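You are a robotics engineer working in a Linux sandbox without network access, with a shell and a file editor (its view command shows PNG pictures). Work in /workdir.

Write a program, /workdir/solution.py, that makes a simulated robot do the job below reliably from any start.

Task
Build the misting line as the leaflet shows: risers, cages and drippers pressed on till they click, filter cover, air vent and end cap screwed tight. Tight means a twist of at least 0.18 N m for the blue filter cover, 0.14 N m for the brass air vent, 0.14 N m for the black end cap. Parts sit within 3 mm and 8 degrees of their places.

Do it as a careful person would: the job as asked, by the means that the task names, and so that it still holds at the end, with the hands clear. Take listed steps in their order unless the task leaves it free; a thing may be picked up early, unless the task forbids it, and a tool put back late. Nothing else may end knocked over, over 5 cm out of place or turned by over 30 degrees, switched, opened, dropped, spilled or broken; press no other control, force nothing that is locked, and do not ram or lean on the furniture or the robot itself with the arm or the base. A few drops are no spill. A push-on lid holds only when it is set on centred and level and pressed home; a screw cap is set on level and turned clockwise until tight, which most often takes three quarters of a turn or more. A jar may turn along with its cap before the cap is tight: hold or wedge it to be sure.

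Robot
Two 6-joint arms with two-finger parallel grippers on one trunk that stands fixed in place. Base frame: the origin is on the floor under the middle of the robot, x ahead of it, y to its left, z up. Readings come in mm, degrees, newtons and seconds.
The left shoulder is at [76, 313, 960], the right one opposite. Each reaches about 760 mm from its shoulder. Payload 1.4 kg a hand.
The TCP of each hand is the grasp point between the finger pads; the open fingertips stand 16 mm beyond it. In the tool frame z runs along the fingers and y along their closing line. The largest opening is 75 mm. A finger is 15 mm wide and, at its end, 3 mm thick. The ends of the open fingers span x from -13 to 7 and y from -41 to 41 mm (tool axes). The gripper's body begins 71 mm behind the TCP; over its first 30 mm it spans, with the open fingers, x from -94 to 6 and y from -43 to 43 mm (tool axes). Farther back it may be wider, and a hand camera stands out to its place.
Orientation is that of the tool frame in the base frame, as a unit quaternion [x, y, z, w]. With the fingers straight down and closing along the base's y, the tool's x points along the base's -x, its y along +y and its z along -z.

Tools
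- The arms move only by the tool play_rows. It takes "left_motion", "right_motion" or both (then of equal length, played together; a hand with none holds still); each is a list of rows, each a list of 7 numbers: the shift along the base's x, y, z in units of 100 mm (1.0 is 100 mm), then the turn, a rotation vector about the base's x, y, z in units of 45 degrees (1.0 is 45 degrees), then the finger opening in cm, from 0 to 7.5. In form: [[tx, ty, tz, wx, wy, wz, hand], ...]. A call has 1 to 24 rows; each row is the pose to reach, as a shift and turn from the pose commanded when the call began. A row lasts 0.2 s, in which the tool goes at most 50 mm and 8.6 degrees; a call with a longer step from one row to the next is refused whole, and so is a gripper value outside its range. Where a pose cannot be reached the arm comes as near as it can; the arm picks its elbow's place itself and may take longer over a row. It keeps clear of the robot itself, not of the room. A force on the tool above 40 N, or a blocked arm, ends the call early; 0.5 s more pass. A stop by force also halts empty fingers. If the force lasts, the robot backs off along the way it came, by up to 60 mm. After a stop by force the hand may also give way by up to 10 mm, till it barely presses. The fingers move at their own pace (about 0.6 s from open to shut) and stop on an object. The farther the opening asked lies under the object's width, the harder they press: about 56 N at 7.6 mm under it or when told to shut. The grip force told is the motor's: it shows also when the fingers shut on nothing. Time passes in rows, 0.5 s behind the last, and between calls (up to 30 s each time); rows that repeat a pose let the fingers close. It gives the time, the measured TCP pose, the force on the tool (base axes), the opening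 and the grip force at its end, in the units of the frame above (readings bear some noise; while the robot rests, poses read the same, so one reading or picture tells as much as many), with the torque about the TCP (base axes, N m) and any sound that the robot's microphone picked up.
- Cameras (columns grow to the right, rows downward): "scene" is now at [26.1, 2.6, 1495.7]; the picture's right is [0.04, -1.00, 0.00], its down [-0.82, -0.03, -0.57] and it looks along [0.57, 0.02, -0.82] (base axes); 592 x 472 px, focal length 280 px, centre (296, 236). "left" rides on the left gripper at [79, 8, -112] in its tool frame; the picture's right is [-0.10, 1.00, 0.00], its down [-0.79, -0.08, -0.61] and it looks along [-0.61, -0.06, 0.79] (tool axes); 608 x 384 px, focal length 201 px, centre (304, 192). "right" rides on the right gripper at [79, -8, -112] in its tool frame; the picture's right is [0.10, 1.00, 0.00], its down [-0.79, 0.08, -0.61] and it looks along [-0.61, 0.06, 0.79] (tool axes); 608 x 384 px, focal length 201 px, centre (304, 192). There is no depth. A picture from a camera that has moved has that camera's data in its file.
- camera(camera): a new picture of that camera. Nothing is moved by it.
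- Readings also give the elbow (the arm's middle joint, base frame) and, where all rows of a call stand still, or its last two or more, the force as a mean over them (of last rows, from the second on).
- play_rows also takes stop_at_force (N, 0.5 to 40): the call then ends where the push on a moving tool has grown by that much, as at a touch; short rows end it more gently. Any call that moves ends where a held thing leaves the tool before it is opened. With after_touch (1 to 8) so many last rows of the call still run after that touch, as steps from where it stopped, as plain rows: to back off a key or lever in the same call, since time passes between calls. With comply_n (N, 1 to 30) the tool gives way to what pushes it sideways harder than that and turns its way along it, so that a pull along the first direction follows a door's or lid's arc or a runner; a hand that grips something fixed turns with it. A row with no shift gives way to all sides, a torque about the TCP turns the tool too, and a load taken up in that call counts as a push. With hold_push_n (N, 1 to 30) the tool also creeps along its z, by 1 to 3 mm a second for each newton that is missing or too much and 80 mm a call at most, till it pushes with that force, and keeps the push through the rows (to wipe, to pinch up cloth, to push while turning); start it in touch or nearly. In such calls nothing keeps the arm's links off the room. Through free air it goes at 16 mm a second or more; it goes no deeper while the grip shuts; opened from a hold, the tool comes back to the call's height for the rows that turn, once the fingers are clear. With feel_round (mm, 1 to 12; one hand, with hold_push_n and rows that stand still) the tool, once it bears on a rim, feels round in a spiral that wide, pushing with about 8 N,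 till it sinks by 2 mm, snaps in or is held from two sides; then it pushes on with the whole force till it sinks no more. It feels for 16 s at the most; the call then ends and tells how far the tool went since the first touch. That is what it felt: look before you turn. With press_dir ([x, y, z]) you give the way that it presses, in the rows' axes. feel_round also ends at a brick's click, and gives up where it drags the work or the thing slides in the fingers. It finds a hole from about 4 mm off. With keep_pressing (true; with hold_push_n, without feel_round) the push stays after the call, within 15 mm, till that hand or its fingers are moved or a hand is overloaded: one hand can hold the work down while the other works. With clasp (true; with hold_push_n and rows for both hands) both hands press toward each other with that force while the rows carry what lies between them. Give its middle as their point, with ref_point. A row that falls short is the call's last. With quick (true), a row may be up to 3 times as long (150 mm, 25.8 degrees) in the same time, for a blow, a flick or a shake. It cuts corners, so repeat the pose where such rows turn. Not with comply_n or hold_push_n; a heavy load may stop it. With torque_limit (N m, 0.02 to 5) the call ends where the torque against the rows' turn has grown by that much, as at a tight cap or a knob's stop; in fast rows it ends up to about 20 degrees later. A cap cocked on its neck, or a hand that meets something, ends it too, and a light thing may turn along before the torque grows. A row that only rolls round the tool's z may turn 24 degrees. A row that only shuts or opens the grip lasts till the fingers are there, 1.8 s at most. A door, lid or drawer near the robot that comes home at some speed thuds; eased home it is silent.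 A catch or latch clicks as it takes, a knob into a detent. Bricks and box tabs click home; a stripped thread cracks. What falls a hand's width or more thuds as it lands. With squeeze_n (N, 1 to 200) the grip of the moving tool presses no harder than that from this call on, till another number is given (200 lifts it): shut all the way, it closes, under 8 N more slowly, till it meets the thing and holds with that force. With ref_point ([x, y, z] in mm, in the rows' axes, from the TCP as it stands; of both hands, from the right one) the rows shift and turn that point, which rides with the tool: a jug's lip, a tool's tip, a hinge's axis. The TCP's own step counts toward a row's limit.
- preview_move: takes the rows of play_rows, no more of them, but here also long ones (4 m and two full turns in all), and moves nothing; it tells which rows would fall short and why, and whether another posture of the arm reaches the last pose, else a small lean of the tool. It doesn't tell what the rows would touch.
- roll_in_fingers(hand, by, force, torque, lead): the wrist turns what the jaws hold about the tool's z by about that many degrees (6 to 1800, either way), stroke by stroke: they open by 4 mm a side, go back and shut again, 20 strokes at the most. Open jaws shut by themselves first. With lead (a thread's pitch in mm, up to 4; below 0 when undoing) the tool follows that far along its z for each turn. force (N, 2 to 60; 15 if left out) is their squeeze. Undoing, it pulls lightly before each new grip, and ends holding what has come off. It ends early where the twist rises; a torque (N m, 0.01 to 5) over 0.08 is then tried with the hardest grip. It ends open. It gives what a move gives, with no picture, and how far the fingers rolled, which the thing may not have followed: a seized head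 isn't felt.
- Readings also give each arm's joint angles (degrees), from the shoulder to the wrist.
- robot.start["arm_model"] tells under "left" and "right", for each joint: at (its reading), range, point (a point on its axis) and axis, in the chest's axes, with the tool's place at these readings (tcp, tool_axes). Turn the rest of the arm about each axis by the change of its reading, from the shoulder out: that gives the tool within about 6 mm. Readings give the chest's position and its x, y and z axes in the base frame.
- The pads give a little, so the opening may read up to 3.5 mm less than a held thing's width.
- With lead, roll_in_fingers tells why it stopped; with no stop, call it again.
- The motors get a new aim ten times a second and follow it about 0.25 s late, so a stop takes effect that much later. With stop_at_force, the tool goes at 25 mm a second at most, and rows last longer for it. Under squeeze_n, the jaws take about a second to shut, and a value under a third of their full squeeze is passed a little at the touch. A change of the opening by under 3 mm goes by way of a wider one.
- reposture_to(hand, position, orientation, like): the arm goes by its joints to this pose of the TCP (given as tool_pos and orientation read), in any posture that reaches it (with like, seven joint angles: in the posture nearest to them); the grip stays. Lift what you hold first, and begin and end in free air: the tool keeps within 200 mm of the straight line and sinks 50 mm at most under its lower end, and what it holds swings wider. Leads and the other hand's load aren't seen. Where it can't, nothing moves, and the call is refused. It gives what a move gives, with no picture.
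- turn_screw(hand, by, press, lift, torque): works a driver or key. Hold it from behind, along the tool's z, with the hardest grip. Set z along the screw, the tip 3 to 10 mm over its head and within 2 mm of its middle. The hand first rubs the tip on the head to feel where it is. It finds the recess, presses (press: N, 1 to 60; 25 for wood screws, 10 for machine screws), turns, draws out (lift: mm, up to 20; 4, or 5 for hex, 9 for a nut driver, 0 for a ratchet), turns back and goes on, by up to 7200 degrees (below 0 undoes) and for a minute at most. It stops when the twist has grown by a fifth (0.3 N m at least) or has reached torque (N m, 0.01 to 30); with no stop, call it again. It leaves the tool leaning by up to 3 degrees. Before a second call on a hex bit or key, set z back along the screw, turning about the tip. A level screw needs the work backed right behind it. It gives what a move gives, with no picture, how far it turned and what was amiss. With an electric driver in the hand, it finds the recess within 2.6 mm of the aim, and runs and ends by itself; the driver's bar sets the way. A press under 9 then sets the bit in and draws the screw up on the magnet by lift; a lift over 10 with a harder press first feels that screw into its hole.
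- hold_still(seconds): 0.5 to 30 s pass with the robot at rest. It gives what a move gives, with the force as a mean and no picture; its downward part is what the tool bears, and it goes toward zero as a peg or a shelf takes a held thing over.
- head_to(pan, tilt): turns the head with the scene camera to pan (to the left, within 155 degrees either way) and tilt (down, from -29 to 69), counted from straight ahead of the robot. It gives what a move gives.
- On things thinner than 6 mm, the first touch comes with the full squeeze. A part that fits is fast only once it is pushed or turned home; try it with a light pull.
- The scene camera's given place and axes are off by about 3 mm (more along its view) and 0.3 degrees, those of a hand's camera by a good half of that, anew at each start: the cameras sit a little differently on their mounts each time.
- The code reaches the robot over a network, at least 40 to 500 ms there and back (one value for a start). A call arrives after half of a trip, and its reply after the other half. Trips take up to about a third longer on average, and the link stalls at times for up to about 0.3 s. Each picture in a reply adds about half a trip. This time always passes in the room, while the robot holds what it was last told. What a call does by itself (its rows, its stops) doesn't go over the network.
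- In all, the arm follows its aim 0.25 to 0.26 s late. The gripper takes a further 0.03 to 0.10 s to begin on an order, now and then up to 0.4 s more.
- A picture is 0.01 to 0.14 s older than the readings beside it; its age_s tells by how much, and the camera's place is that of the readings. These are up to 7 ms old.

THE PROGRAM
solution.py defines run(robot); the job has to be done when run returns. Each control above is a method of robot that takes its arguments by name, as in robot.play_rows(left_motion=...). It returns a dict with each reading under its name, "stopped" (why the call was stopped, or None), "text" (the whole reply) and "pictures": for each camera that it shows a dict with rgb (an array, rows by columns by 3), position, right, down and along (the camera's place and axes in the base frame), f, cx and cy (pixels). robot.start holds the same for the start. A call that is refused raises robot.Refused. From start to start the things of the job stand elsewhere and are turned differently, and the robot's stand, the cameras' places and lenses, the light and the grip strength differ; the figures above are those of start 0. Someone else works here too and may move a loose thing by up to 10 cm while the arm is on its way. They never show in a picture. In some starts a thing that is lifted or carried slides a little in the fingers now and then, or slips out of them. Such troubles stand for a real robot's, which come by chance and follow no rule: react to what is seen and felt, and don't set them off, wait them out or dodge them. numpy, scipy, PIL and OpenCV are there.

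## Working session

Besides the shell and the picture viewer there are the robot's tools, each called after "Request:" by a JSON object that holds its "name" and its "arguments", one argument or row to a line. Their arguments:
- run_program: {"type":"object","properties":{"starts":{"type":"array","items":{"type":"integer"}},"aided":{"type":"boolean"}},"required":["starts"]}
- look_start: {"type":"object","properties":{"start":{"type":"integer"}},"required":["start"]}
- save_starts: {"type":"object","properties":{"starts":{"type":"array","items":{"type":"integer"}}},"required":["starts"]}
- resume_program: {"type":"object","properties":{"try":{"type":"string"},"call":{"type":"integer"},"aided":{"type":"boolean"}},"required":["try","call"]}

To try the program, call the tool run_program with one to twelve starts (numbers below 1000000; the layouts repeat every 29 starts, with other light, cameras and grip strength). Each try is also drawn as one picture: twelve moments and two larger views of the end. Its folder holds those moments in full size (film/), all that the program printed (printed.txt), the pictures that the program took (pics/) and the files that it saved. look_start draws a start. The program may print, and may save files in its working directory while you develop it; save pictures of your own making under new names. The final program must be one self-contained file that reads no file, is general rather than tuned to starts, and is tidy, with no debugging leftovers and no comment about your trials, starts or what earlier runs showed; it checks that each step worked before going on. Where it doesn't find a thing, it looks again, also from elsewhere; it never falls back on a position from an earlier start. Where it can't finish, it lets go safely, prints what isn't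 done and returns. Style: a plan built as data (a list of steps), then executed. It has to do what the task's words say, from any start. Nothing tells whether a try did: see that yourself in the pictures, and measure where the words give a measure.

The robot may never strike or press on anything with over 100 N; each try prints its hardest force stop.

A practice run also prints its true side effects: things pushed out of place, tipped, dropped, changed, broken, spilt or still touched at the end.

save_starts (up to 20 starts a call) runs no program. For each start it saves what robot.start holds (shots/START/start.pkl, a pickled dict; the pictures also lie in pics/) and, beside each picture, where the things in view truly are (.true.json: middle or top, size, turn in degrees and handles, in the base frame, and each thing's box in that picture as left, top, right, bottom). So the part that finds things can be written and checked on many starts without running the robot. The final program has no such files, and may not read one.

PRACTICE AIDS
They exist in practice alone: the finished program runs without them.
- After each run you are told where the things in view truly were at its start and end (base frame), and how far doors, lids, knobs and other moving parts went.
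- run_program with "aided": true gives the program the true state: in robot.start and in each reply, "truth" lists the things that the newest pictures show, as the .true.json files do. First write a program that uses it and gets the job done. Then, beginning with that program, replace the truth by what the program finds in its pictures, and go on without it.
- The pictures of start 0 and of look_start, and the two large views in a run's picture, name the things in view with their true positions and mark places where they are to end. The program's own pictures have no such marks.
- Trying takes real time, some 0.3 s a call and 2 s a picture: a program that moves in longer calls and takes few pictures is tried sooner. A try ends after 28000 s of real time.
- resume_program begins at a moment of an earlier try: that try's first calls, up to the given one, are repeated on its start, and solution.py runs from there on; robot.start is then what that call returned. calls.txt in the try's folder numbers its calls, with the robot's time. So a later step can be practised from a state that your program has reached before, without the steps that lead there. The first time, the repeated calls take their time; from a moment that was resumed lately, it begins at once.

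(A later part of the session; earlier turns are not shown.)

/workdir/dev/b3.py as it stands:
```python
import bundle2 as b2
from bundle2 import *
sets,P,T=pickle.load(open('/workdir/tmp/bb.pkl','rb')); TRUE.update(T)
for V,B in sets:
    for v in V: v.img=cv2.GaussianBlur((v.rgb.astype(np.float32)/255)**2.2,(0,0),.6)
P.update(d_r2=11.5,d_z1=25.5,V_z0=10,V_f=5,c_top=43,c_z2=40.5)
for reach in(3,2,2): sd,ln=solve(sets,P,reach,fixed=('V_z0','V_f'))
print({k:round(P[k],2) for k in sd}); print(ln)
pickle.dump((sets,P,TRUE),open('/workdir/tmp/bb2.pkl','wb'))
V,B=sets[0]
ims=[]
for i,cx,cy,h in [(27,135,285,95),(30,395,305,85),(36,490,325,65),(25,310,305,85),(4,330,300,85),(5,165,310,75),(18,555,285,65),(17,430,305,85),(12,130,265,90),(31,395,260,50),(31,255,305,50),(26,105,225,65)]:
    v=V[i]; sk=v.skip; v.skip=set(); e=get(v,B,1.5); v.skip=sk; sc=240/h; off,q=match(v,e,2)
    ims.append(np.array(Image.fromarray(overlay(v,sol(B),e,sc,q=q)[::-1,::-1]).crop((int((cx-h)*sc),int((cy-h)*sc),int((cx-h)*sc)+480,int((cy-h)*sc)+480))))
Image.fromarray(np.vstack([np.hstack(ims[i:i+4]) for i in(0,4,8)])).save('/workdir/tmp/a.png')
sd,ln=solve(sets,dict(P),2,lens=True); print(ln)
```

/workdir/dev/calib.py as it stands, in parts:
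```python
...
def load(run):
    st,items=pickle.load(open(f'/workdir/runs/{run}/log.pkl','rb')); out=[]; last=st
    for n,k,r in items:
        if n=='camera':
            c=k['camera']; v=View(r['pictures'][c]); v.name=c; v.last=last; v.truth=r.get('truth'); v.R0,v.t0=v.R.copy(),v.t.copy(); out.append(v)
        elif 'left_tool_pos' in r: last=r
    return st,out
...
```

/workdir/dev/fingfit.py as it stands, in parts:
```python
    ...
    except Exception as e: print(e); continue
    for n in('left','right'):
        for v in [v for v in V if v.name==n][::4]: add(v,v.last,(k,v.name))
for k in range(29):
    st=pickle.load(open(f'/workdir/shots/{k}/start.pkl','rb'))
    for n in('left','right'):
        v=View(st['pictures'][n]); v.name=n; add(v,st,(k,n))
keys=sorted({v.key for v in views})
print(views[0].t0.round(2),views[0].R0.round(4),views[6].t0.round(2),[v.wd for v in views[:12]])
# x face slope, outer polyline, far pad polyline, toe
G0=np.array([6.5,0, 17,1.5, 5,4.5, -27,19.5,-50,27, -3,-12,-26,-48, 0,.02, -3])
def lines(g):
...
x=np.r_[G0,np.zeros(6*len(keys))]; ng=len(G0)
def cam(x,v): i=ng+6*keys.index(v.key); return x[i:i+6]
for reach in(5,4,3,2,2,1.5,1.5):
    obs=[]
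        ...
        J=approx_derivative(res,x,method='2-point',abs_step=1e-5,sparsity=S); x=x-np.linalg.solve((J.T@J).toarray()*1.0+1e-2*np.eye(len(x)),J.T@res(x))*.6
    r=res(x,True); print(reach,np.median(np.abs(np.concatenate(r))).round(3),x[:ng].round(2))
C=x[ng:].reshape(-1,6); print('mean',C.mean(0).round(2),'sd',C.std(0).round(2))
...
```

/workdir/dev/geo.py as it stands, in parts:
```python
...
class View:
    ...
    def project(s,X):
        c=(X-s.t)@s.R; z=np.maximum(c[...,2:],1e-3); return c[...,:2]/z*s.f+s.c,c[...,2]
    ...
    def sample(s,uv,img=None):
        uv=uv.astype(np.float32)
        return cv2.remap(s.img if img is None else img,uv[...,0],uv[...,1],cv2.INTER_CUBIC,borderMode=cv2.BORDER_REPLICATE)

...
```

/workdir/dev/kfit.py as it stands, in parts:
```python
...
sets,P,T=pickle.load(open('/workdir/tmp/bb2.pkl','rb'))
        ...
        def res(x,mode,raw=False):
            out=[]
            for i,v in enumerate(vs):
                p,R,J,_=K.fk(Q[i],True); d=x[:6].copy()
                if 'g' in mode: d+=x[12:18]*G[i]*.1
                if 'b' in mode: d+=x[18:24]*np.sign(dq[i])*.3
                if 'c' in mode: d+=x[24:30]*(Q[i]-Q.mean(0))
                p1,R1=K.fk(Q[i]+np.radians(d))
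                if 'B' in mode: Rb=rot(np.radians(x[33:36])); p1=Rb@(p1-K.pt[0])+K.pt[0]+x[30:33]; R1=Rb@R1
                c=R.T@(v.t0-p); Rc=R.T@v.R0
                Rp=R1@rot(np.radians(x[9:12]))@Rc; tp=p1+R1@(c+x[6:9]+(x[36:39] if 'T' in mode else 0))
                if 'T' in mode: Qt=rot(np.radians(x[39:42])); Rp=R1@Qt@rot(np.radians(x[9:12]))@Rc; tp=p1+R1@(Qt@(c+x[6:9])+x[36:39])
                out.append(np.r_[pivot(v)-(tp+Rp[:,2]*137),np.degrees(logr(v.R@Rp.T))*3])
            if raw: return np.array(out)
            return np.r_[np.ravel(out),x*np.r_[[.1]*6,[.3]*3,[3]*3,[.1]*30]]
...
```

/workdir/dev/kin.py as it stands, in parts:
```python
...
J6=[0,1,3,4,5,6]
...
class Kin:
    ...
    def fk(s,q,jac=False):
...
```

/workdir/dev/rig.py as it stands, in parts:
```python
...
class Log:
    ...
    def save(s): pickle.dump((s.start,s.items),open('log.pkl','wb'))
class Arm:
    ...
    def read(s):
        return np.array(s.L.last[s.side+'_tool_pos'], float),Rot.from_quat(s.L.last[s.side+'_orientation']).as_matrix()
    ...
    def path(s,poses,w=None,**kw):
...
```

View /workdir/tmp/a.png

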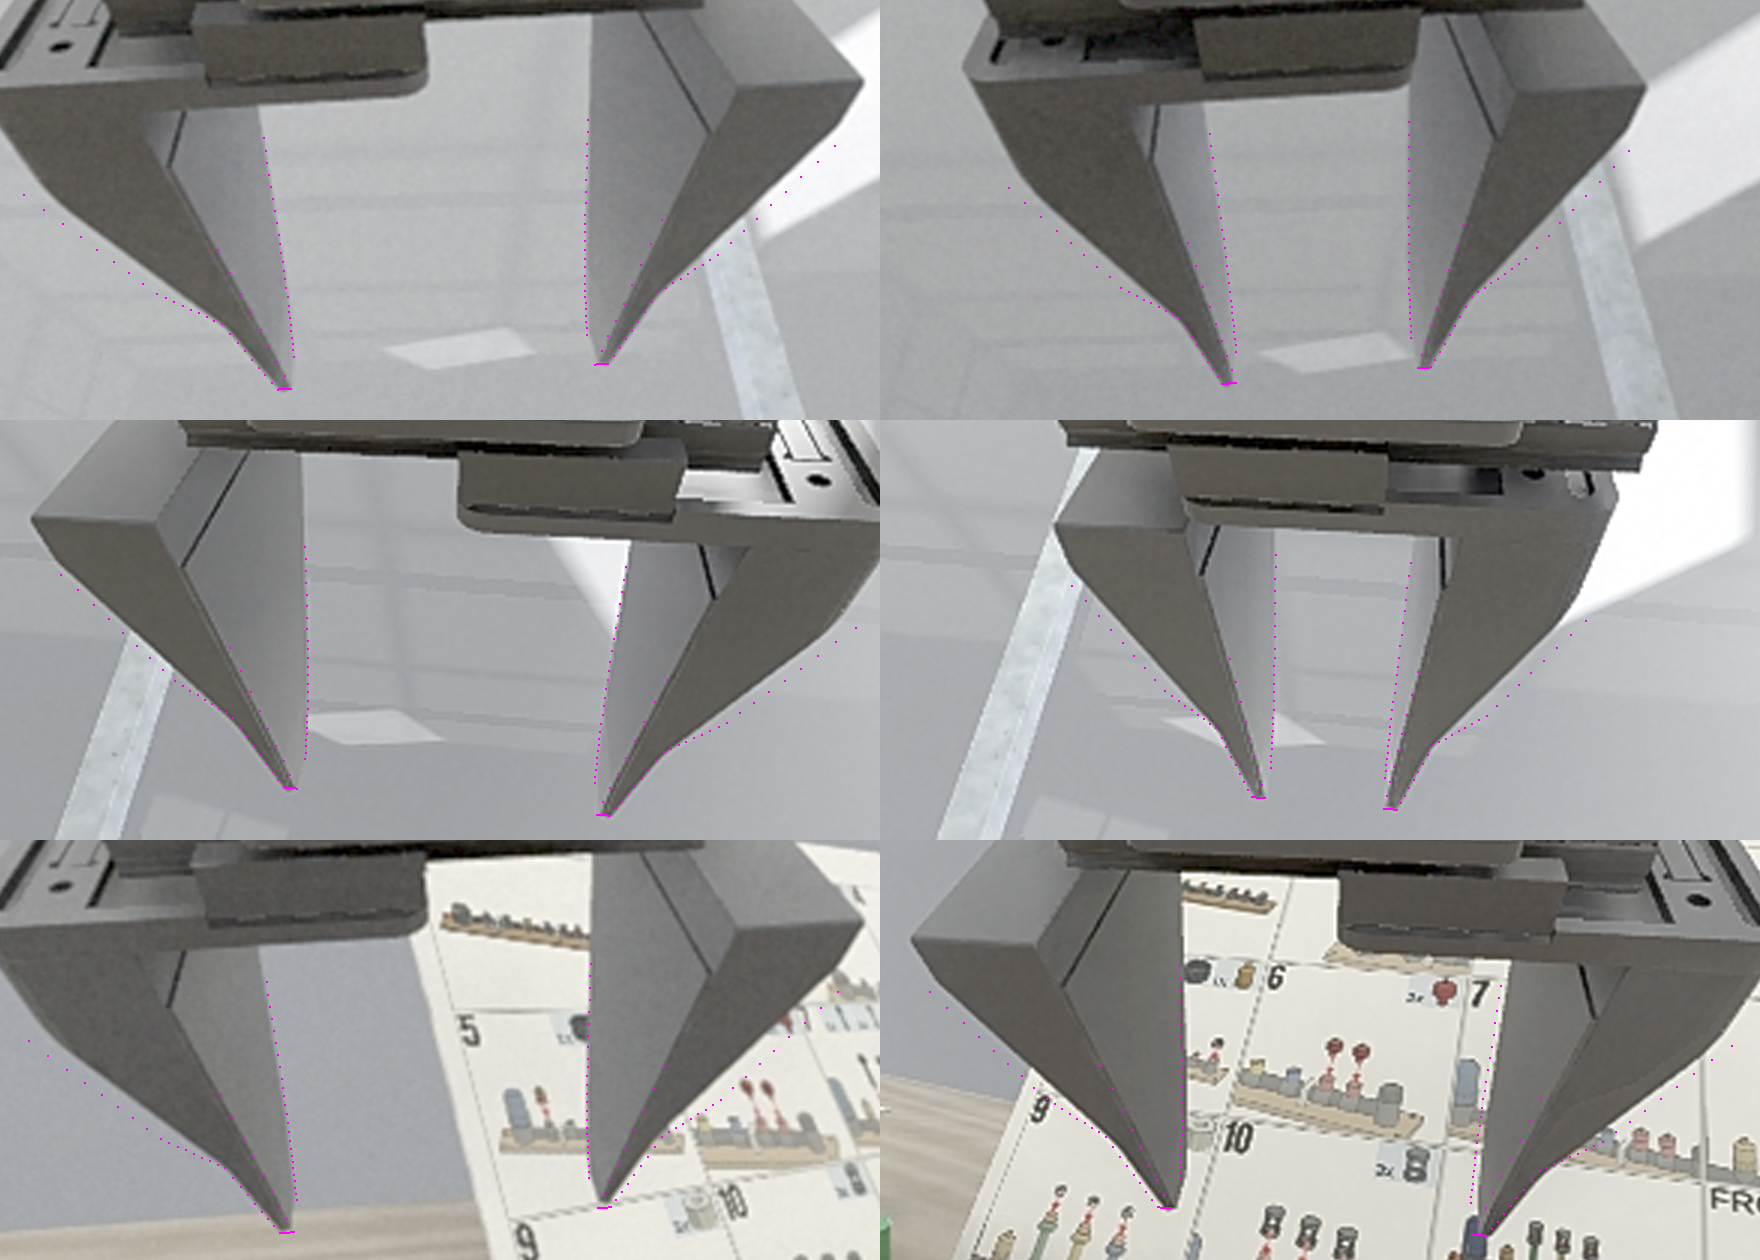

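```bash
cd /workdir/dev; python3 - <<'E'
import re
s=open('fingfit.py').read()
s=s.replace("keys=sorted(","""for n in('left','right'):
    vs=[v for v in views[-58:] if v.name==n]; t=np.mean([v.t0 for v in vs],0); u,_,w=np.linalg.svd(np.mean([v.R0 for v in vs],0))
    print(n,t.round(2),np.std([v.t0 for v in vs],0).round(2),(u@w).round(5).T.tolist())
    for v in views:
        if v.name==n: v.t0,v.R0=t,u@w
keys=sorted(""",1)
s=s.replace("G0=np.array([6.5,0, 17,1.5, 5,4.5, -27,19.5,-50,27, -3,-12,-26,-48, 0,.02, -3])","G0=np.array([6.,0, 16,1.5, -12,6.5, -30,13.5,-50,21.5, -3,-13,-25,-40, -.3,.04, -3])")
s=s.replace("(5,4,3,2,2,1.5,1.5)","(5,4,3,3,3,2,2,2,1.5,1.5,1.5,1.5)").replace("; print(reach,np.median(np.abs(np.concatenate(r))).round(3),x[:ng].round(2))","; print(reach,np.median(np.abs(np.concatenate(r))).round(3))")
open('fingfit.py','w').write(s)
E
time python3 fingfit.py
```

```text
[Errno 2] No such file or directory: '/workdir/runs/004_start1/log.pkl'
left [  79.      7.64 -113.06] [0.39 0.4  0.19] [[-0.09776, 0.99521, -0.00031], [-0.78693, -0.07749, -0.61215], [-0.60924, -0.05959, 0.79074]]
right [  78.92   -7.74 -111.83] [0.48 0.58 0.18] [[0.09734, 0.99525, -0.00036], [-0.78686, 0.07673, -0.61234], [-0.6094, 0.05989, 0.7906]]
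[  79.      7.64 -113.06] [[-9.780e-02 -7.869e-01 -6.092e-01]
 [ 9.952e-01 -7.750e-02 -5.960e-02]
 [-3.000e-04 -6.122e-01  7.907e-01]] [  78.92   -7.74 -111.83] [75.1, 59.9, 45.1, 30.0, 15.1, 0.0, 75.1, 59.9, 45.1, 30.0, 15.1, 0.0]
5 0.099
4 0.077
3 0.078
3 0.078
3 0.077
2 0.076
2 0.076
2 0.076
1.5 0.074
1.5 0.074
1.5 0.073
1.5 0.073
mean [-0.    0.06 -0.   -0.   -0.   -0.01] sd [1.21 0.97 1.83 0.08 0.04 0.06]
left [-0.    0.16  0.67  0.03  0.   -0.04] [ 0.46 -0.92 -0.57 -0.02  0.04 -0.17]
right [ 0.   -0.04 -0.67 -0.03 -0.    0.01] [ 0.01 -0.72 -3.9  -0.32  0.07  0.1 ]
0 [(850, np.float64(0.01)), (839, np.float64(0.01))] [[6.1, 2.85, 15.0], [6.25, 7.49, -11.95]]
1 [(1955, np.float64(0.0)), (2068, np.float64(-0.0))] [[6.25, 7.49, -11.95], [6.44, 21.69, -46.4]]
2 [(169, np.float64(0.01)), (169, np.float64(0.02))] [[6.44, 21.69, -46.4], [6.46, 22.94, -50.0]]
3 [(390, np.float64(-0.01)), (395, np.float64(-0.01))] [[-1.85, -0.58, 15.0], [-11.67, -0.24, 8.0]]
4 [(660, np.float64(0.01)), (659, np.float64(0.04))] [[-11.67, -0.24, 8.0], [-24.31, 0.4, -5.0]]
5 [(917, np.float64(0.01)), (846, np.float64(-0.02))] [[-24.31, 0.4, -5.0], [-39.0, 1.29, -23.0]]
6 [(110, np.float64(0.05)), (110, np.float64(0.03))] [[6.1, -0.58, 15.0], [6.38, 1.88, -35.0]]
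7 [(92, np.float64(0.02)), (89, np.float64(0.02))] [[6.1, -0.58, 15.0], [6.1, 2.85, 15.0]]
real	0m17.108s
user	0m16.645s
sys	0m0.422s
```

View /workdir/tmp/a.png

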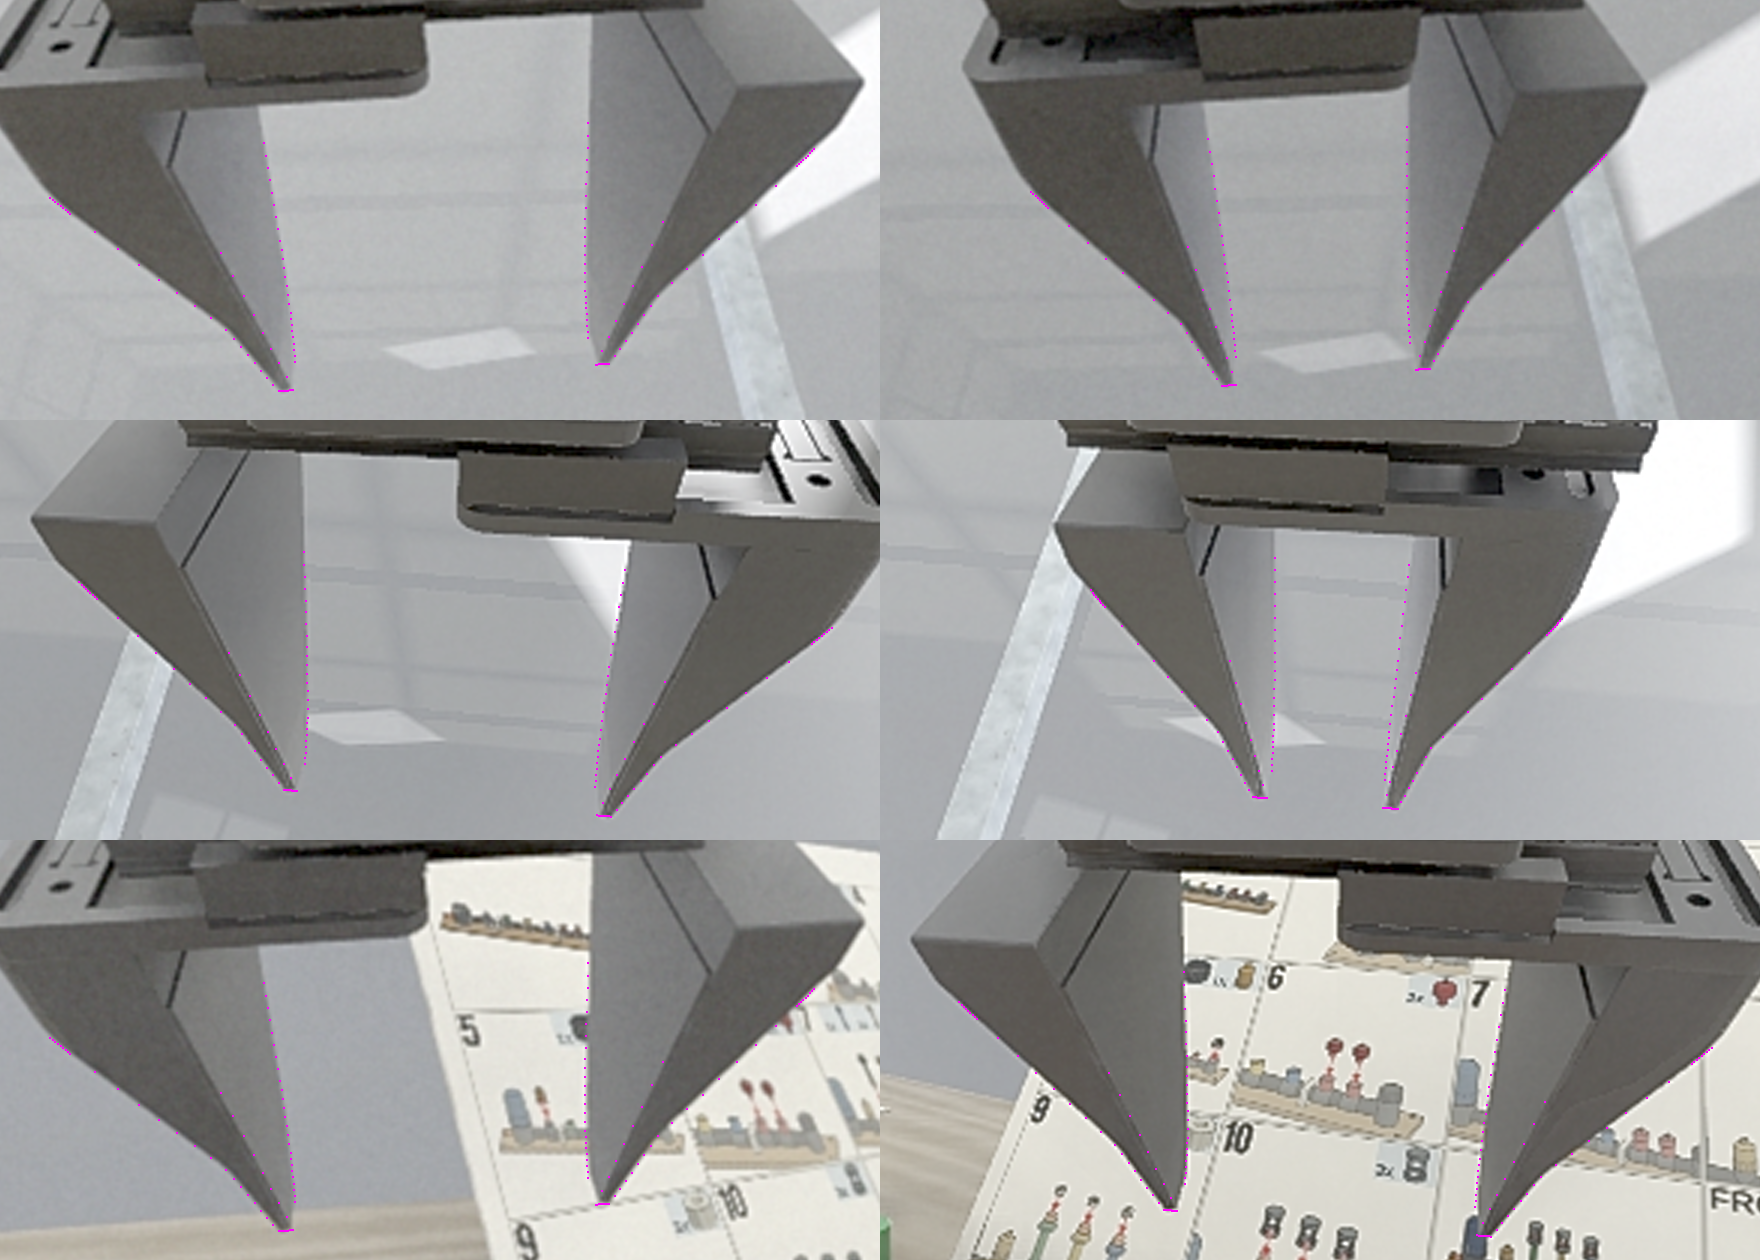

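```bash
cd /workdir/dev; python3 - <<'E'
from calib import *
from scipy.spatial.transform import Rotation as Rot
np.set_printoptions(suppress=True,linewidth=150)
st,V=load('006_start6')
for v in V[:16]:
    if v.name=='scene': continue
    s=v.name; last=v.last; p=np.array(last[s+'_tool_pos']); R=Rot.from_quat(last[s+'_orientation']).as_matrix()
    K=Kin(st,s); p2,R2=K.fk(np.radians(last[s+'_joint angles'])[J6])
    print(s,(R.T@(v.t-p)).round(2),(R2.T@(v.t-p2)).round(2),(R.T@v.R)[:,2].round(4),last[s+'_tool_pos'],last[s+'_orientation'],last[s+'_joint angles'],v.t)
print(V[0].last['text'])
st,items=pickle.load(open('/workdir/runs/006_start6/log.pkl','rb'))
print([ (k,r['text'],{a:b for a,b in r['pictures']['left'].items() if a!='rgb'}) for n,k,r in items if n=='camera'][0] if 0 else '')
r=[r for n,k,r in items if n=='camera'][0]; print(r['text'],{a:b for a,b in r['pictures']['left'].items() if a!='rgb'},r.keys())
E
```

```text
left [  78.39    7.58 -112.01] [  78.45    8.15 -112.19] [-0.6102 -0.0592  0.79  ] [518.8, 400.5, 1151.0] [0.0, 0.767, 0.004, 0.642] [-18.1, -5.7, 0.0, 106.2, 0.0, 72.5, -3.5] [ 394.7  407.8 1093.6]
left [  78.17    8.31 -112.02] [  78.16    8.09 -112.18] [-0.6089 -0.0607  0.7909] [518.9, 399.3, 1151.7] [0.001, 0.765, 0.001, 0.644] [-18.2, -5.7, 0.0, 106.3, -0.3, 72.0, -3.4] [ 395.2  407.8 1093.8]
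left [  78.14    8.14 -112.1 ] [  78.      8.11 -112.17] [-0.6081 -0.0593  0.7917] [519.1, 399.3, 1151.9] [0.002, 0.764, 0.001, 0.645] [-18.2, -5.7, 0.0, 106.4, -0.5, 72.0, -3.4] [ 395.5  407.9 1093.7]
left [  78.13    8.04 -111.91] [  78.2     7.87 -112.12] [-0.6096 -0.0599  0.7904] [518.9, 399.2, 1150.0] [0.001, 0.767, 0.0, 0.642] [-18.2, -5.6, 0.0, 106.3, -0.1, 72.0, -3.4] [ 395.   407.5 1092.8]
left [  78.01    7.94 -112.09] [  78.31    7.99 -112.24] [-0.6086 -0.0596  0.7913] [519.0, 399.5, 1150.3] [0.001, 0.766, 0.0, 0.643] [-18.2, -5.6, 0.0, 106.3, -0.2, 72.0, -3.4] [ 395.1  407.7 1092.9]
left [  78.11    7.67 -111.98] [  78.29    7.99 -112.14] [-0.6088 -0.0578  0.7912] [519.0, 399.5, 1150.4] [0.002, 0.766, 0.0, 0.643] [-18.2, -5.6, 0.0, 106.3, -0.2, 72.0, -3.4] [ 395.2  407.7 1092.9]
right [  79.64   -6.88 -112.94] [  79.78   -7.01 -112.59] [-0.6074  0.0596  0.7921] [518.1, -401.0, 1153.8] [0.001, 0.765, -0.003, 0.644] [-18.3, -5.8, 0.0, 105.8, 0.4, 72.3, -3.3] [ 393.2 -407.4 1094.6]
right [  79.73   -6.98 -112.82] [  79.71   -6.82 -112.47] [-0.6087  0.06    0.7911] [518.4, -400.8, 1153.7] [0.001, 0.765, -0.003, 0.644] [-18.3, -5.8, 0.0, 105.9, 0.2, 72.3, -3.3] [ 393.6 -407.3 1094.4]
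right [  80.     -7.18 -112.67] [  79.97   -7.12 -112.55] [-0.6098  0.0611  0.7902] [518.6, -400.5, 1153.5] [0.001, 0.765, -0.003, 0.644] [-18.2, -5.8, 0.0, 106.0, 0.0, 72.4, -3.3] [ 393.9 -407.2 1093.9]
right [  79.38   -6.91 -112.86] [  79.97   -6.77 -112.73] [-0.6092  0.0596  0.7908] [518.8, -400.3, 1153.6] [0.0, 0.764, -0.003, 0.645] [-18.2, -5.8, 0.0, 106.0, -0.2, 72.4, -3.3] [ 394.2 -407.  1094.3]
right [  79.88   -7.48 -113.07] [  79.43   -7.08 -113.05] [-0.61    0.0607  0.7901] [518.4, -400.2, 1152.1] [0.001, 0.767, -0.003, 0.642] [-18.2, -5.7, 0.0, 106.0, 0.3, 72.4, -3.4] [ 393.  -407.2 1093.4]
right [  79.88   -7.14 -113.09] [  79.44   -7.27 -113.08] [-0.6101  0.0581  0.7902] [518.4, -400.3, 1152.1] [0.0, 0.767, -0.002, 0.642] [-18.2, -5.7, 0.0, 106.0, 0.3, 72.3, -3.4] [ 393.  -407.3 1093.4]
right [  79.27   -7.35 -111.78] [  78.87   -7.19 -111.54] [-0.6088  0.0603  0.791 ] [348.9, -130.8, 937.8] [-0.591, 0.711, 0.245, 0.291] [17.1, -1.3, 0.0, 121.1, 35.8, 51.3, -53.6] [ 331.8 -264.9  961.4]
left [  78.1     7.44 -113.1 ] [  78.02    7.36 -113.33] [-0.6083 -0.059   0.7915] [397.0, 92.0, 901.0] [0.004, 0.985, -0.002, 0.173] [32.8, 21.6, 0.0, 96.6, 44.9, 100.4, 30.8] [285.1 100.6 980.7]
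right [  79.34   -7.35 -111.71] [  79.04   -7.42 -111.85] [-0.609   0.0605  0.7909] [349.0, -130.7, 938.0] [-0.591, 0.711, 0.245, 0.291] [17.2, -1.3, 0.0, 121.1, 35.8, 51.3, -53.6] [ 331.9 -264.8  961.5]
t: 8.5
left_tool_pos: [518.8, 400.5, 1151.0]
left_orientation: [0.0, 0.767, 0.004, 0.642]
left_force: [-0.1, -0.5, 0.8]
left_mean force: [-0.22, 0.03, 0.05]
left_torque: [0.02, 0.0, -0.05]
left_width: 75.1
left_gripper_force: 0.1
left_joint angles: [-18.1, -5.7, 0.0, 106.2, 0.0, 72.5, -3.5]
left_elbow: [54.0, 298.0, 1223.0]
right_tool_pos: [329.8, -400.3, 999.3]
right_orientation: [0.0, 0.992, -0.002, 0.128]
right_force: [0.5, 0.3, 0.6]
right_mean force: [0.49, -0.17, 0.21]
right_torque: [-0.04, 0.0, -0.01]
right_width: 75.1
right_gripper_force: 0.0
right_joint angles: [-20.2, -0.3, 0.0, 99.7, 66.7, 85.2, -19.6]
right_elbow: [78.0, -305.9, 1224.2]
left joints allow a turn about the tool's z of: [110.0, -120.0]
chest position: [-0.0, -0.0, 960.0]
chest axes: [[1.0, 0.0, 0.0], [0.0, 1.0, 0.0], [0.0, 0.0, 1.0]]
head pan, tilt: [-0.1, 52.0]

taken {'position': array([ 394.7,  407.8, 1093.6]), 'right': array([0.0119, 0.9948, 0.1011]), 'down': array([-0.4647, -0.0841,  0.8815]), 'along': array([ 0.8854, -0.0576,  0.4613]), 'f': 201.0, 'cx': 304.0, 'cy': 192.0, 'age_s': 0.024} dict_keys(['stopped', 'text', 'taken', 'pictures'])
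```

```bash
cd /workdir/dev; sed -e "s/c=R.T@(v.t0-p); Rc=R.T@v.R0/c=R.T@(v.t0-p); Rc=R.T@v.R0\n                if 'N' in mode: c=np.array([79,7.7*(1 if side=='left' else -1),-112.4])\n                if 'P' in mode: c=c+R.T@(p-v.last[side+'_tool_pos']); p1=p1+v.last[side+'_tool_pos']-p if 0 else p1/" -e "s/for mode in(.*):/for mode in('gbB','gbBN'):/" kfit.py > kfit2.py; python3 kfit2.py; python3 - <<'E'
from calib import *
from scipy.spatial.transform import Rotation as Rot
np.set_printoptions(suppress=True,linewidth=150)
st,V=load('005_start6')
for v in V[1:22]:
    if v.name=='scene': continue
    s=v.name; last=v.last; p=np.array(last[s+'_tool_pos']); R=Rot.from_quat(last[s+'_orientation']).as_matrix()
    K=Kin(st,s); p2,R2=K.fk(np.radians(last[s+'_joint angles'])[J6])
    print(s,last['t'],(R.T@(v.t-p)).round(2),(R2.T@(v.t-p2)).round(2),(p-p2).round(2),(v.t-p-R@[79,7.7,-112.4]).round(2))
E
```

```text
t6 left gbB   rms [0.17 0.45 0.16 0.17 0.22 0.24] off [ 0.2  0.4 -0.4  0.2  0.7  3.9] cam [ 0.9 -0.3 -0.9 -0.   0.2  0. ]
t6 left gbBN  rms [0.31 0.52 0.43 0.16 0.21 0.23] off [ 0.2  0.2 -0.4  0.3  0.5  3.9] cam [ 0.5 -0.5 -0.8 -0.1  0.2  0. ]
t6 right gbB   rms [0.42 0.5  0.27 0.19 0.22 0.19] off [ 0.2  0.2 -0.6  3.8  1.2 -0.7] cam [-0.7 -1.5 -4.1 -0.2 -0.   0. ]
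t6 right gbBN  rms [0.67 0.7  0.32 0.24 0.22 0.18] off [ 0.2  0.3 -0.4  3.6  1.1 -0.7] cam [-0.7 -0.5 -3.9 -0.2 -0.   0. ]
22 left gbB   rms [0.29 0.67 0.17 0.22 0.18 0.22] off [ 0.1  0.3 -0.6  1.1  0.1  1.4] cam [ 1.9  1.1 -0.8  0.   0.1 -0. ]
22 left gbBN  rms [0.31 0.52 0.69 0.25 0.24 0.24] off [ 0.1  0.3 -0.8  0.9  0.1  1.5] cam [ 2.   1.3 -0.3  0.   0.1 -0. ]
22 right gbB   rms [0.41 0.4  0.19 0.1  0.19 0.21] off [-0.1  0.4 -0.3  2.6 -0.7 -0.5] cam [-0.6 -0.3 -1.  -0.1  0.   0. ]
22 right gbBN  rms [0.52 0.44 0.59 0.16 0.23 0.2 ] off [-0.   0.4 -0.4  2.7 -0.7 -0.4] cam [-1.5  0.5  0.  -0.1  0.  -0. ]
left 5.9 [  78.44    7.74 -113.24] [  78.6     7.67 -113.11] [-0.19 -0.05 -0.15] [0.56 0.04 0.84]
left 7.7 [  78.37    7.23 -113.38] [  78.55    6.97 -113.59] [0.02 0.01 0.36] [ 0.3  -0.65  1.03]
left 9.6 [  78.11    8.02 -113.38] [  78.29    8.13 -112.84] [ 0.27  0.45 -0.48] [0.58 0.13 1.22]
left 11.2 [  77.59    7.85 -112.92] [  77.88    8.01 -112.79] [-0.1   0.07 -0.13] [ 0.87 -0.12  1.24]
left 12.7 [  77.67    7.98 -112.76] [  78.      7.74 -112.67] [-0.25 -0.24 -0.37] [0.79 0.16 1.16]
left 14.3 [  77.25    8.02 -112.32] [  77.21    8.73 -112.51] [0.15 0.92 0.29] [1.27 0.   1.24]
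left 16.1 [  78.67    8.01 -112.22] [  78.54    8.48 -112.38] [0.18 0.53 0.1 ] [0.44 0.15 0.13]
left 17.8 [  78.41    8.45 -112.42] [  78.77    8.33 -112.22] [-0.19 -0.17 -0.4 ] [0.69 0.48 0.46]
left 20.2 [  78.88    9.09 -112.29] [  78.81    9.6  -112.1 ] [ 0.35  0.49 -0.08] [ 0.52  1.3  -0.09]
left 21.6 [  78.43    8.07 -112.95] [  78.6     7.86 -113.12] [-0.21 -0.21  0.25] [0.52 0.17 0.68]
left 23.5 [  77.98    8.   -112.47] [  78.33    7.89 -112.59] [-0.36  0.07 -0.11] [ 0.8  -0.08  0.69]
left 24.9 [  78.09    8.45 -112.84] [  78.44    8.47 -112.43] [ 0.05 -0.04 -0.45] [0.62 0.53 0.95]
left 26.8 [  77.45    8.16 -113.56] [  77.4     8.07 -113.57] [ 0.2  -0.09  0.25] [ 1.12 -0.25  1.63]
left 28.9 [  78.27    7.29 -112.95] [  78.56    7.58 -112.59] [-0.12  0.66 -0.57] [ 0.21 -0.8   0.56]
left 31.0 [  78.35    8.48 -113.36] [  78.45    8.13 -112.9 ] [-0.15 -0.24 -0.42] [0.91 0.47 0.95]
left 32.8 [  78.38    7.43 -113.39] [  78.17    7.68 -113.32] [0.36 0.21 0.09] [ 0.44 -0.29  1.08]
left 34.3 [  77.96    7.7  -112.84] [  78.3     8.19 -112.92] [-0.31  0.46  0.03] [ 0.83 -0.    0.77]
left 36.0 [  77.69    8.41 -112.71] [  77.55    8.61 -112.87] [0.07 0.29 0.41] [0.74 0.96 0.93]
left 38.5 [  78.1     7.86 -112.65] [  78.03    7.76 -112.8 ] [-0.   -0.07  0.29] [ 0.61 -0.12  0.72]
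left 40.7 [  78.7     8.18 -113.06] [  78.79    8.16 -112.98] [-0.18  0.24 -0.23] [0.54 0.18 0.66]
left 43.5 [  78.13    7.24 -112.75] [  78.54    7.29 -112.88] [-0.26 -0.23  0.17] [ 0.92 -0.14  0.48]
```

```bash
cd /workdir; cut -c1-150 runs/006_start6/printed.txt | head -64
```

```text
start [0. 0. 0.] [-0.8 -1.5  4.4] [ 0.23 -0.09 -0.11] [-0.21 -0.78  0.53  0.05 -0.09  0.11] [-4.8, -1.7, 0.1] 86.4
step [1. 0. 0.] [ 0.3 -1.   3.7] [ 0.18 -0.2  -0.26] [-0.07 -0.61  0.33  0.08  0.04  0.14] [-2.7, -0.7, -0.3] 87.3
step [2. 0. 0.] [ 1.8 -0.8  3.7] [ 0.25 -0.19 -0.12] [-0.13 -0.54  0.25  0.09  0.06  0.17] [-2.2, -0.2, -0.4] 88.3
step [3. 0. 0.] [ 2.9 -0.5  3.1] [ 0.17 -0.1  -0.26] [-0.09 -0.37 -0.04  0.21  0.09  0.19] [-0.8, -0.9, 0.0] 89.2
step [4. 0. 0.] [ 2.9 -0.5  3.2] [ 0.17 -0.1  -0.26] [-0.05 -0.61  0.38  0.03  0.12  0.22] [-0.7, -0.7, 0.5] 90.1
step [6. 0. 0.] [ 6.4 -0.3  3.6] [ 0.18 -0.2  -0.26] [-0.08 -0.38  0.03  0.15  0.07  0.18] [-1.3, 0.6, -0.8] 91.0
step [8. 0. 0.] [7.7 0.3 3.6] [ 0.18 -0.2  -0.26] [ 0.   -0.46  0.18  0.07  0.12  0.23] [-0.5, 0.0, 0.1] 91.9
step [7. 0. 0.] [7.8 0.2 3.4] [ 0.18 -0.2  -0.26] [-0.04 -0.22 -0.25  0.16  0.09  0.21] [-1.0, -0.8, 0.6] 92.8
step [6. 0. 0.] [6.9 0.2 2.5] [ 0.17 -0.1  -0.26] [-0.08 -0.08 -0.47  0.35  0.07  0.18] [1.2, 1.2, 0.0] 93.8
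step [5. 0. 0.] [ 5.3 -0.3 -0.3] [-0.04  0.23 -0.19] [-0.01  0.26 -0.39  0.34  0.04  0.15] [1.3, -0.2, -0.4] 94.7
step [4. 0. 0.] [ 3.8 -0.6 -2.7] [-0.09  0.48 -0.19] [-0.05  0.39 -0.32  0.42  0.01  0.12] [1.4, 0.1, -0.6] 95.6
step [3. 0. 0.] [ 3.7 -0.7 -3. ] [-0.09  0.48 -0.19] [-0.09  0.63 -0.74  0.61 -0.01  0.09] [1.0, 0.9, -0.2] 96.5
step [2. 0. 0.] [ 2.3 -1.1 -3.3] [-0.22  0.61 -0.25] [-0.13  0.56 -0.55  0.59 -0.04  0.07] [2.2, 1.2, 0.1] 97.4
step [1. 0. 0.] [ 0.9 -1.1 -4.2] [-0.17  0.73 -0.09] [-0.17  0.59 -0.47  0.47  0.04  0.14] [0.4, 1.3, 1.3] 98.4
step [0. 0. 0.] [ 0.8 -1.1 -4.4] [-0.17  0.73 -0.09] [-0.21  0.82 -0.87  0.65 -0.09  0.01] [1.3, -0.2, -0.3] 99.3
step [-1.  0.  0.] [-1.2 -1.3 -4.4] [-0.17  0.73 -0.09] [-0.14  0.64 -0.48  0.53 -0.02  0.08] [2.3, 0.4, -1.4] 100.2
step [-2.  0.  0.] [-1.9 -1.1 -4.5] [-0.17  0.73 -0.09] [-0.18  0.77 -0.58  0.51 -0.04  0.05] [3.8, 1.7, -0.4] 101.1
step [0. 0. 0.] [-1.9 -1.6 -5.5] [-0.17  0.73 -0.09] [-0.11  0.32  0.23  0.15 -0.09  0.01] [-1.4, -0.5, -1.6] 102.0
step [0. 1. 0.] [-0.1 -0.7 -2. ] [-0.07  0.38 -0.2 ] [-0.21  0.23 -0.12  0.29 -0.06  0.03] [-1.0, -0.8, -1.3] 102.9
step [0. 2. 0.] [ 0.1  1.1 -1.7] [-0.07  0.12 -0.09] [-0.12  0.15  0.13 -0.08  0.07 -0.05] [2.6, -0.2, 0.2] 103.9
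step [0. 3. 0.] [-0.4  2.1 -1.9] [-0.13  0.22  0.02] [-0.13  0.07  0.28 -0.15 -0.11 -0.12] [0.3, 0.5, 0.3] 104.8
step [0. 4. 0.] [-1.   3.2 -1.9] [-0.13  0.22  0.02] [-0.13 -0.02  0.43 -0.21 -0.08 -0.1 ] [-0.6, -1.3, 0.2] 105.7
step [0. 6. 0.] [-0.8  5.7 -1. ] [-0.02 -0.02  0.17] [-0.04 -0.19  0.54 -0.35 -0.03 -0.16] [-0.8, -0.4, 0.7] 106.7
step [0. 8. 0.] [0.1 6.9 0.9] [ 0.03 -0.27  0.17] [-0.16 -0.37  0.45 -0.39 -0.07 -0.21] [-1.6, -1.1, -0.3] 107.6
step [0. 7. 0.] [0.3 6.5 1.2] [ 0.03 -0.27  0.17] [-0.05 -0.28  0.3  -0.32 -0.1  -0.13] [-0.3, -0.2, -0.6] 108.5
step [0. 6. 0.] [0.8 6.  1.3] [ 0.07 -0.27  0.07] [-0.04 -0.19  0.14 -0.25 -0.03 -0.16] [0.5, 0.5, 0.8] 109.4
step [0. 5. 0.] [0.5 4.6 0.7] [-0.   -0.24 -0.1 ] [-0.04 -0.11  0.19 -0.28  0.05 -0.08] [0.9, 1.1, -0.7] 110.3
step [0. 4. 0.] [0.5 4.2 0.3] [-0.   -0.24 -0.1 ] [-0.03 -0.02  0.03 -0.21  0.12 -0.  ] [0.9, 1.0, -0.3] 111.2
step [0. 3. 0.] [-0.5  4.2 -1.7] [-0.04 -0.03 -0.08] [ 0.17  0.06  0.18 -0.35  0.19  0.08] [0.5, 0.8, 0.1] 112.2
step [0. 2. 0.] [-0.3  3.3 -2. ] [-0.13  0.11 -0.24] [ 0.18  0.15  0.13 -0.28  0.26  0.15] [1.1, 0.7, -0.5] 113.1
step [0. 1. 0.] [-1.   1.9 -3.9] [-0.19  0.21 -0.13] [ 0.09  0.24  0.27 -0.31  0.24  0.23] [1.6, -0.3, -0.3] 114.0
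step [0. 0. 0.] [-0.7  0.9 -3.9] [-0.16  0.25 -0.25] [ 0.19  0.32  0.12 -0.24  0.31  0.21] [0.2, 0.4, -0.2] 114.9
step [ 0. -1.  0.] [-0.5 -0.1 -3.8] [-0.16  0.25 -0.25] [ 0.1   0.4  -0.02 -0.18  0.38  0.29] [0.6, 0.1, -0.2] 115.9
step [ 0. -2.  0.] [-0.1 -0.9 -3.8] [-0.16  0.25 -0.25] [ 0.11  0.49 -0.07 -0.11  0.35  0.27] [1.0, -0.3, -0.3] 116.8
step [0. 0. 0.] [-0.5 -0.1 -4.2] [-0.19  0.21 -0.13] [-0.01  0.32  0.22 -0.25  0.21  0.11] [0.8, 0.1, -0.1] 117.7
step [0. 0. 1.] [-1.   0.3 -4.2] [-0.22  0.35 -0.14] [ 0.09  0.38  0.35 -0.33  0.21  0.11] [-0.3, -0.1, -0.8] 118.6
step [0. 0. 2.] [-0.8  0.  -3.8] [-0.22  0.35 -0.14] [ 0.09  0.45  0.47 -0.52  0.21  0.11] [0.6, -0.4, 0.1] 119.5
step [0. 0. 3.] [-1.3 -0.2 -3.6] [-0.23  0.46 -0.13] [ 0.09  0.41  0.58 -0.5   0.21  0.11] [0.2, 0.2, -0.4] 120.5
step [0. 0. 4.] [-0.7  0.2 -1.2] [-0.22  0.35 -0.14] [ 0.09  0.48  0.2  -0.28  0.21  0.11] [-1.4, 0.1, 0.3] 121.4
step [0. 0. 6.] [-1.5  0.6 -1. ] [-0.29  0.56 -0.02] [ 0.09  0.61  0.35 -0.35  0.31  0.11] [-0.9, -0.1, -1.4] 122.3
step [0. 0. 8.] [-0.9 -0.2  1.1] [-0.23  0.46 -0.13] [-0.01  0.53  0.4  -0.33  0.21  0.11] [1.0, 0.4, -1.6] 123.2
step [0. 0. 7.] [-1.3  0.7  1. ] [-0.28  0.45 -0.03] [ 0.19  0.57  0.17 -0.24  0.21  0.11] [-2.3, -1.2, -0.8] 124.2
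step [0. 0. 6.] [-0.5 -0.2  1.4] [-0.22  0.35 -0.14] [-0.01  0.41  0.04 -0.05  0.21  0.11] [0.3, 1.0, -0.1] 125.1
step [0. 0. 5.] [-0.4 -0.3  1.4] [-0.22  0.35 -0.14] [-0.01  0.45 -0.08  0.03  0.21  0.11] [1.2, 1.0, 0.1] 126.0
step [0. 0. 4.] [-1.1  0.1 -0.3] [-0.22  0.35 -0.14] [ 0.09  0.28  0.2  -0.08  0.21  0.11] [-1.2, -1.1, 0.2] 126.9
step [0. 0. 3.] [-0.7 -0.2  0.1] [-0.19  0.21 -0.13] [-0.01  0.22  0.08  0.    0.21  0.11] [0.8, 0.2, -0.5] 127.8
step [0. 0. 2.] [-0.6  0.2 -0.1] [-0.19  0.21 -0.13] [ 0.09  0.15  0.16 -0.11  0.21  0.11] [1.4, 0.9, -0.7] 128.8
step [0. 0. 1.] [-0.9 -0.1 -1.8] [-0.19  0.21 -0.13] [ 0.09  0.09  0.34 -0.23  0.21  0.11] [1.3, 1.2, -0.3] 129.7
step [0. 0. 0.] [-1.   0.2 -2.3] [-0.19  0.21 -0.13] [ 0.09  0.12  0.23 -0.05  0.21  0.11] [-1.2, -1.2, -0.4] 130.6
step [ 0.  0. -1.] [-0.4 -0.1 -1.3] [-0.13  0.11 -0.24] [-0.01 -0.05  0.11  0.04  0.21  0.11] [0.3, 0.2, -0.7] 131.5
step [ 0.  0. -2.] [-0.8  0.1 -2.8] [-0.13  0.11 -0.24] [ 0.09 -0.12  0.3  -0.18  0.21  0.11] [0.6, -0.6, -1.6] 132.4
step [0. 0. 0.] [-0.6 -0.9 -2.1] [-0.13  0.11 -0.24] [-0.01  0.02  0.43 -0.35  0.21  0.11] [1.5, 0.5, -0.9] 133.3
back [0. 0. 0.] [-1.  -0.8 -5.4] [-0.21  0.46  0.12] [-0.11  0.52  0.23 -0.15 -0.09 -0.19] [2.2, 0.8, 0.7] 135.7
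wait [0. 0. 0.] [-0.9 -0.9 -6.3] [-0.21  0.46  0.12] [-0.11  0.52  0.33 -0.25 -0.09 -0.19] [1.5, 0.5, -1.0] 138.4
dither [-0. -0. -0.] [ 0.2 -0.1  1. ] [-0.12 -0.04  0.13] [-0.01 -0.08 -0.07  0.15  0.01 -0.19] [-0.2, -0.3, -0.6] 141.7
back [0. 0. 0.] [ 0.3 -1.5 -5.8] [-0.34  0.55  0.09] [-0.21  0.82 -0.47  0.35 -0.09 -0.29] [3.3, 0.4, -0.2] 143.9
wait [0. 0. 0.] [ 0.2 -1.5 -6.2] [-0.47  0.68  0.03] [-0.21  0.82 -0.47  0.35 -0.09 -0.29] [1.6, 0.0, 0.4] 146.7
dither [-0. -0. -0.] [-1.   0.  -1.6] [-0.06  0.23  0.17] [-0.01  0.02  0.23 -0.05 -0.09 -0.19] [-0.1, 0.0, 1.0] 150.0
back [0. 0. 0.] [-1.9  1.4 -4.8] [-0.15  0.58 -0.08] [0.19 0.42 0.02 0.15 0.11 0.21] [3.0, 2.1, 0.5] 152.2
wait [0. 0. 0.] [-2.   1.4 -5.2] [-0.28  0.71 -0.13] [0.19 0.52 0.03 0.15 0.21 0.21] [1.7, 0.7, -0.1] 155.0
dither [-0. -0. -0.] [ 0.   1.  -1.2] [ 0.   -0.13  0.16] [ 0.09  0.02  0.33 -0.45  0.01  0.01] [-2.0, -1.5, 0.4] 158.3
```

```bash
cd /workdir; grep -n -i "con\|bias" dev/bundle2.py dev/b3.py | cut -c1-260; python3 - <<'E'
import pickle,numpy as np,json,sys
sys.path.insert(0,'dev')
from geo import *
from PIL import Image
ims=[]
for k in range(29):
    st=pickle.load(open(f'shots/{k}/start.pkl','rb')); v=View(st['pictures']['scene'])
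    X,Y=np.meshgrid(np.arange(950,250,-3.),np.arange(620,-620,-3.),indexing='ij'); P=np.dstack([X,Y,X*0+740])
    im=v.sample(v.project(P)[0],v.rgb); ims.append(im)
    m=(X>350)&(X<700)&(abs(Y)<300)
    print(k,np.median(im[m],0).astype(int),end='; ')
Image.fromarray(np.vstack([np.hstack(ims[i:i+4]) for i in range(0,24,4)])).save('tmp/a.png')
E
```

```text
dev/bundle2.py:8:        if i in v.skip: continue
dev/bundle2.py:17:        if i in v.skip: continue
dev/bundle2.py:61:    J=sp.csr_matrix((np.concatenate(D_),(np.concatenate(R_),np.concatenate(C_))),shape=(r0,N)); off=np.concatenate(offs); q=np.concatenate(qs); x=np.zeros(N)
0 [137 130 107]; 1 [137 138 117]; 2 [115 104  82]; 3 [122 114  93]; 4 [126 112  87]; 5 [135 121  98]; 6 [132 127 108]; 7 [132 125  98]; 8 [171 154 121]; 9 [115 111  97]; 10 [100  87  71]; 11 [142 129 105]; 12 [128 117  96]; 13 [134 125 104]; 14 [147 135 113]; 15 [97 89 72]; 16 [107 100  80]; 17 [110 104  86]; 18 [134 122  98]; 19 [134 125  98]; 20 [132 121  98]; 21 [93 80 63]; 22 [120 110  89]; 23 [95 88 71]; 24 [126 113  89]; 25 [118 109  91]; 26 [148 135 110]; 27 [156 136 105]; 28 [152 140 111]; 
```

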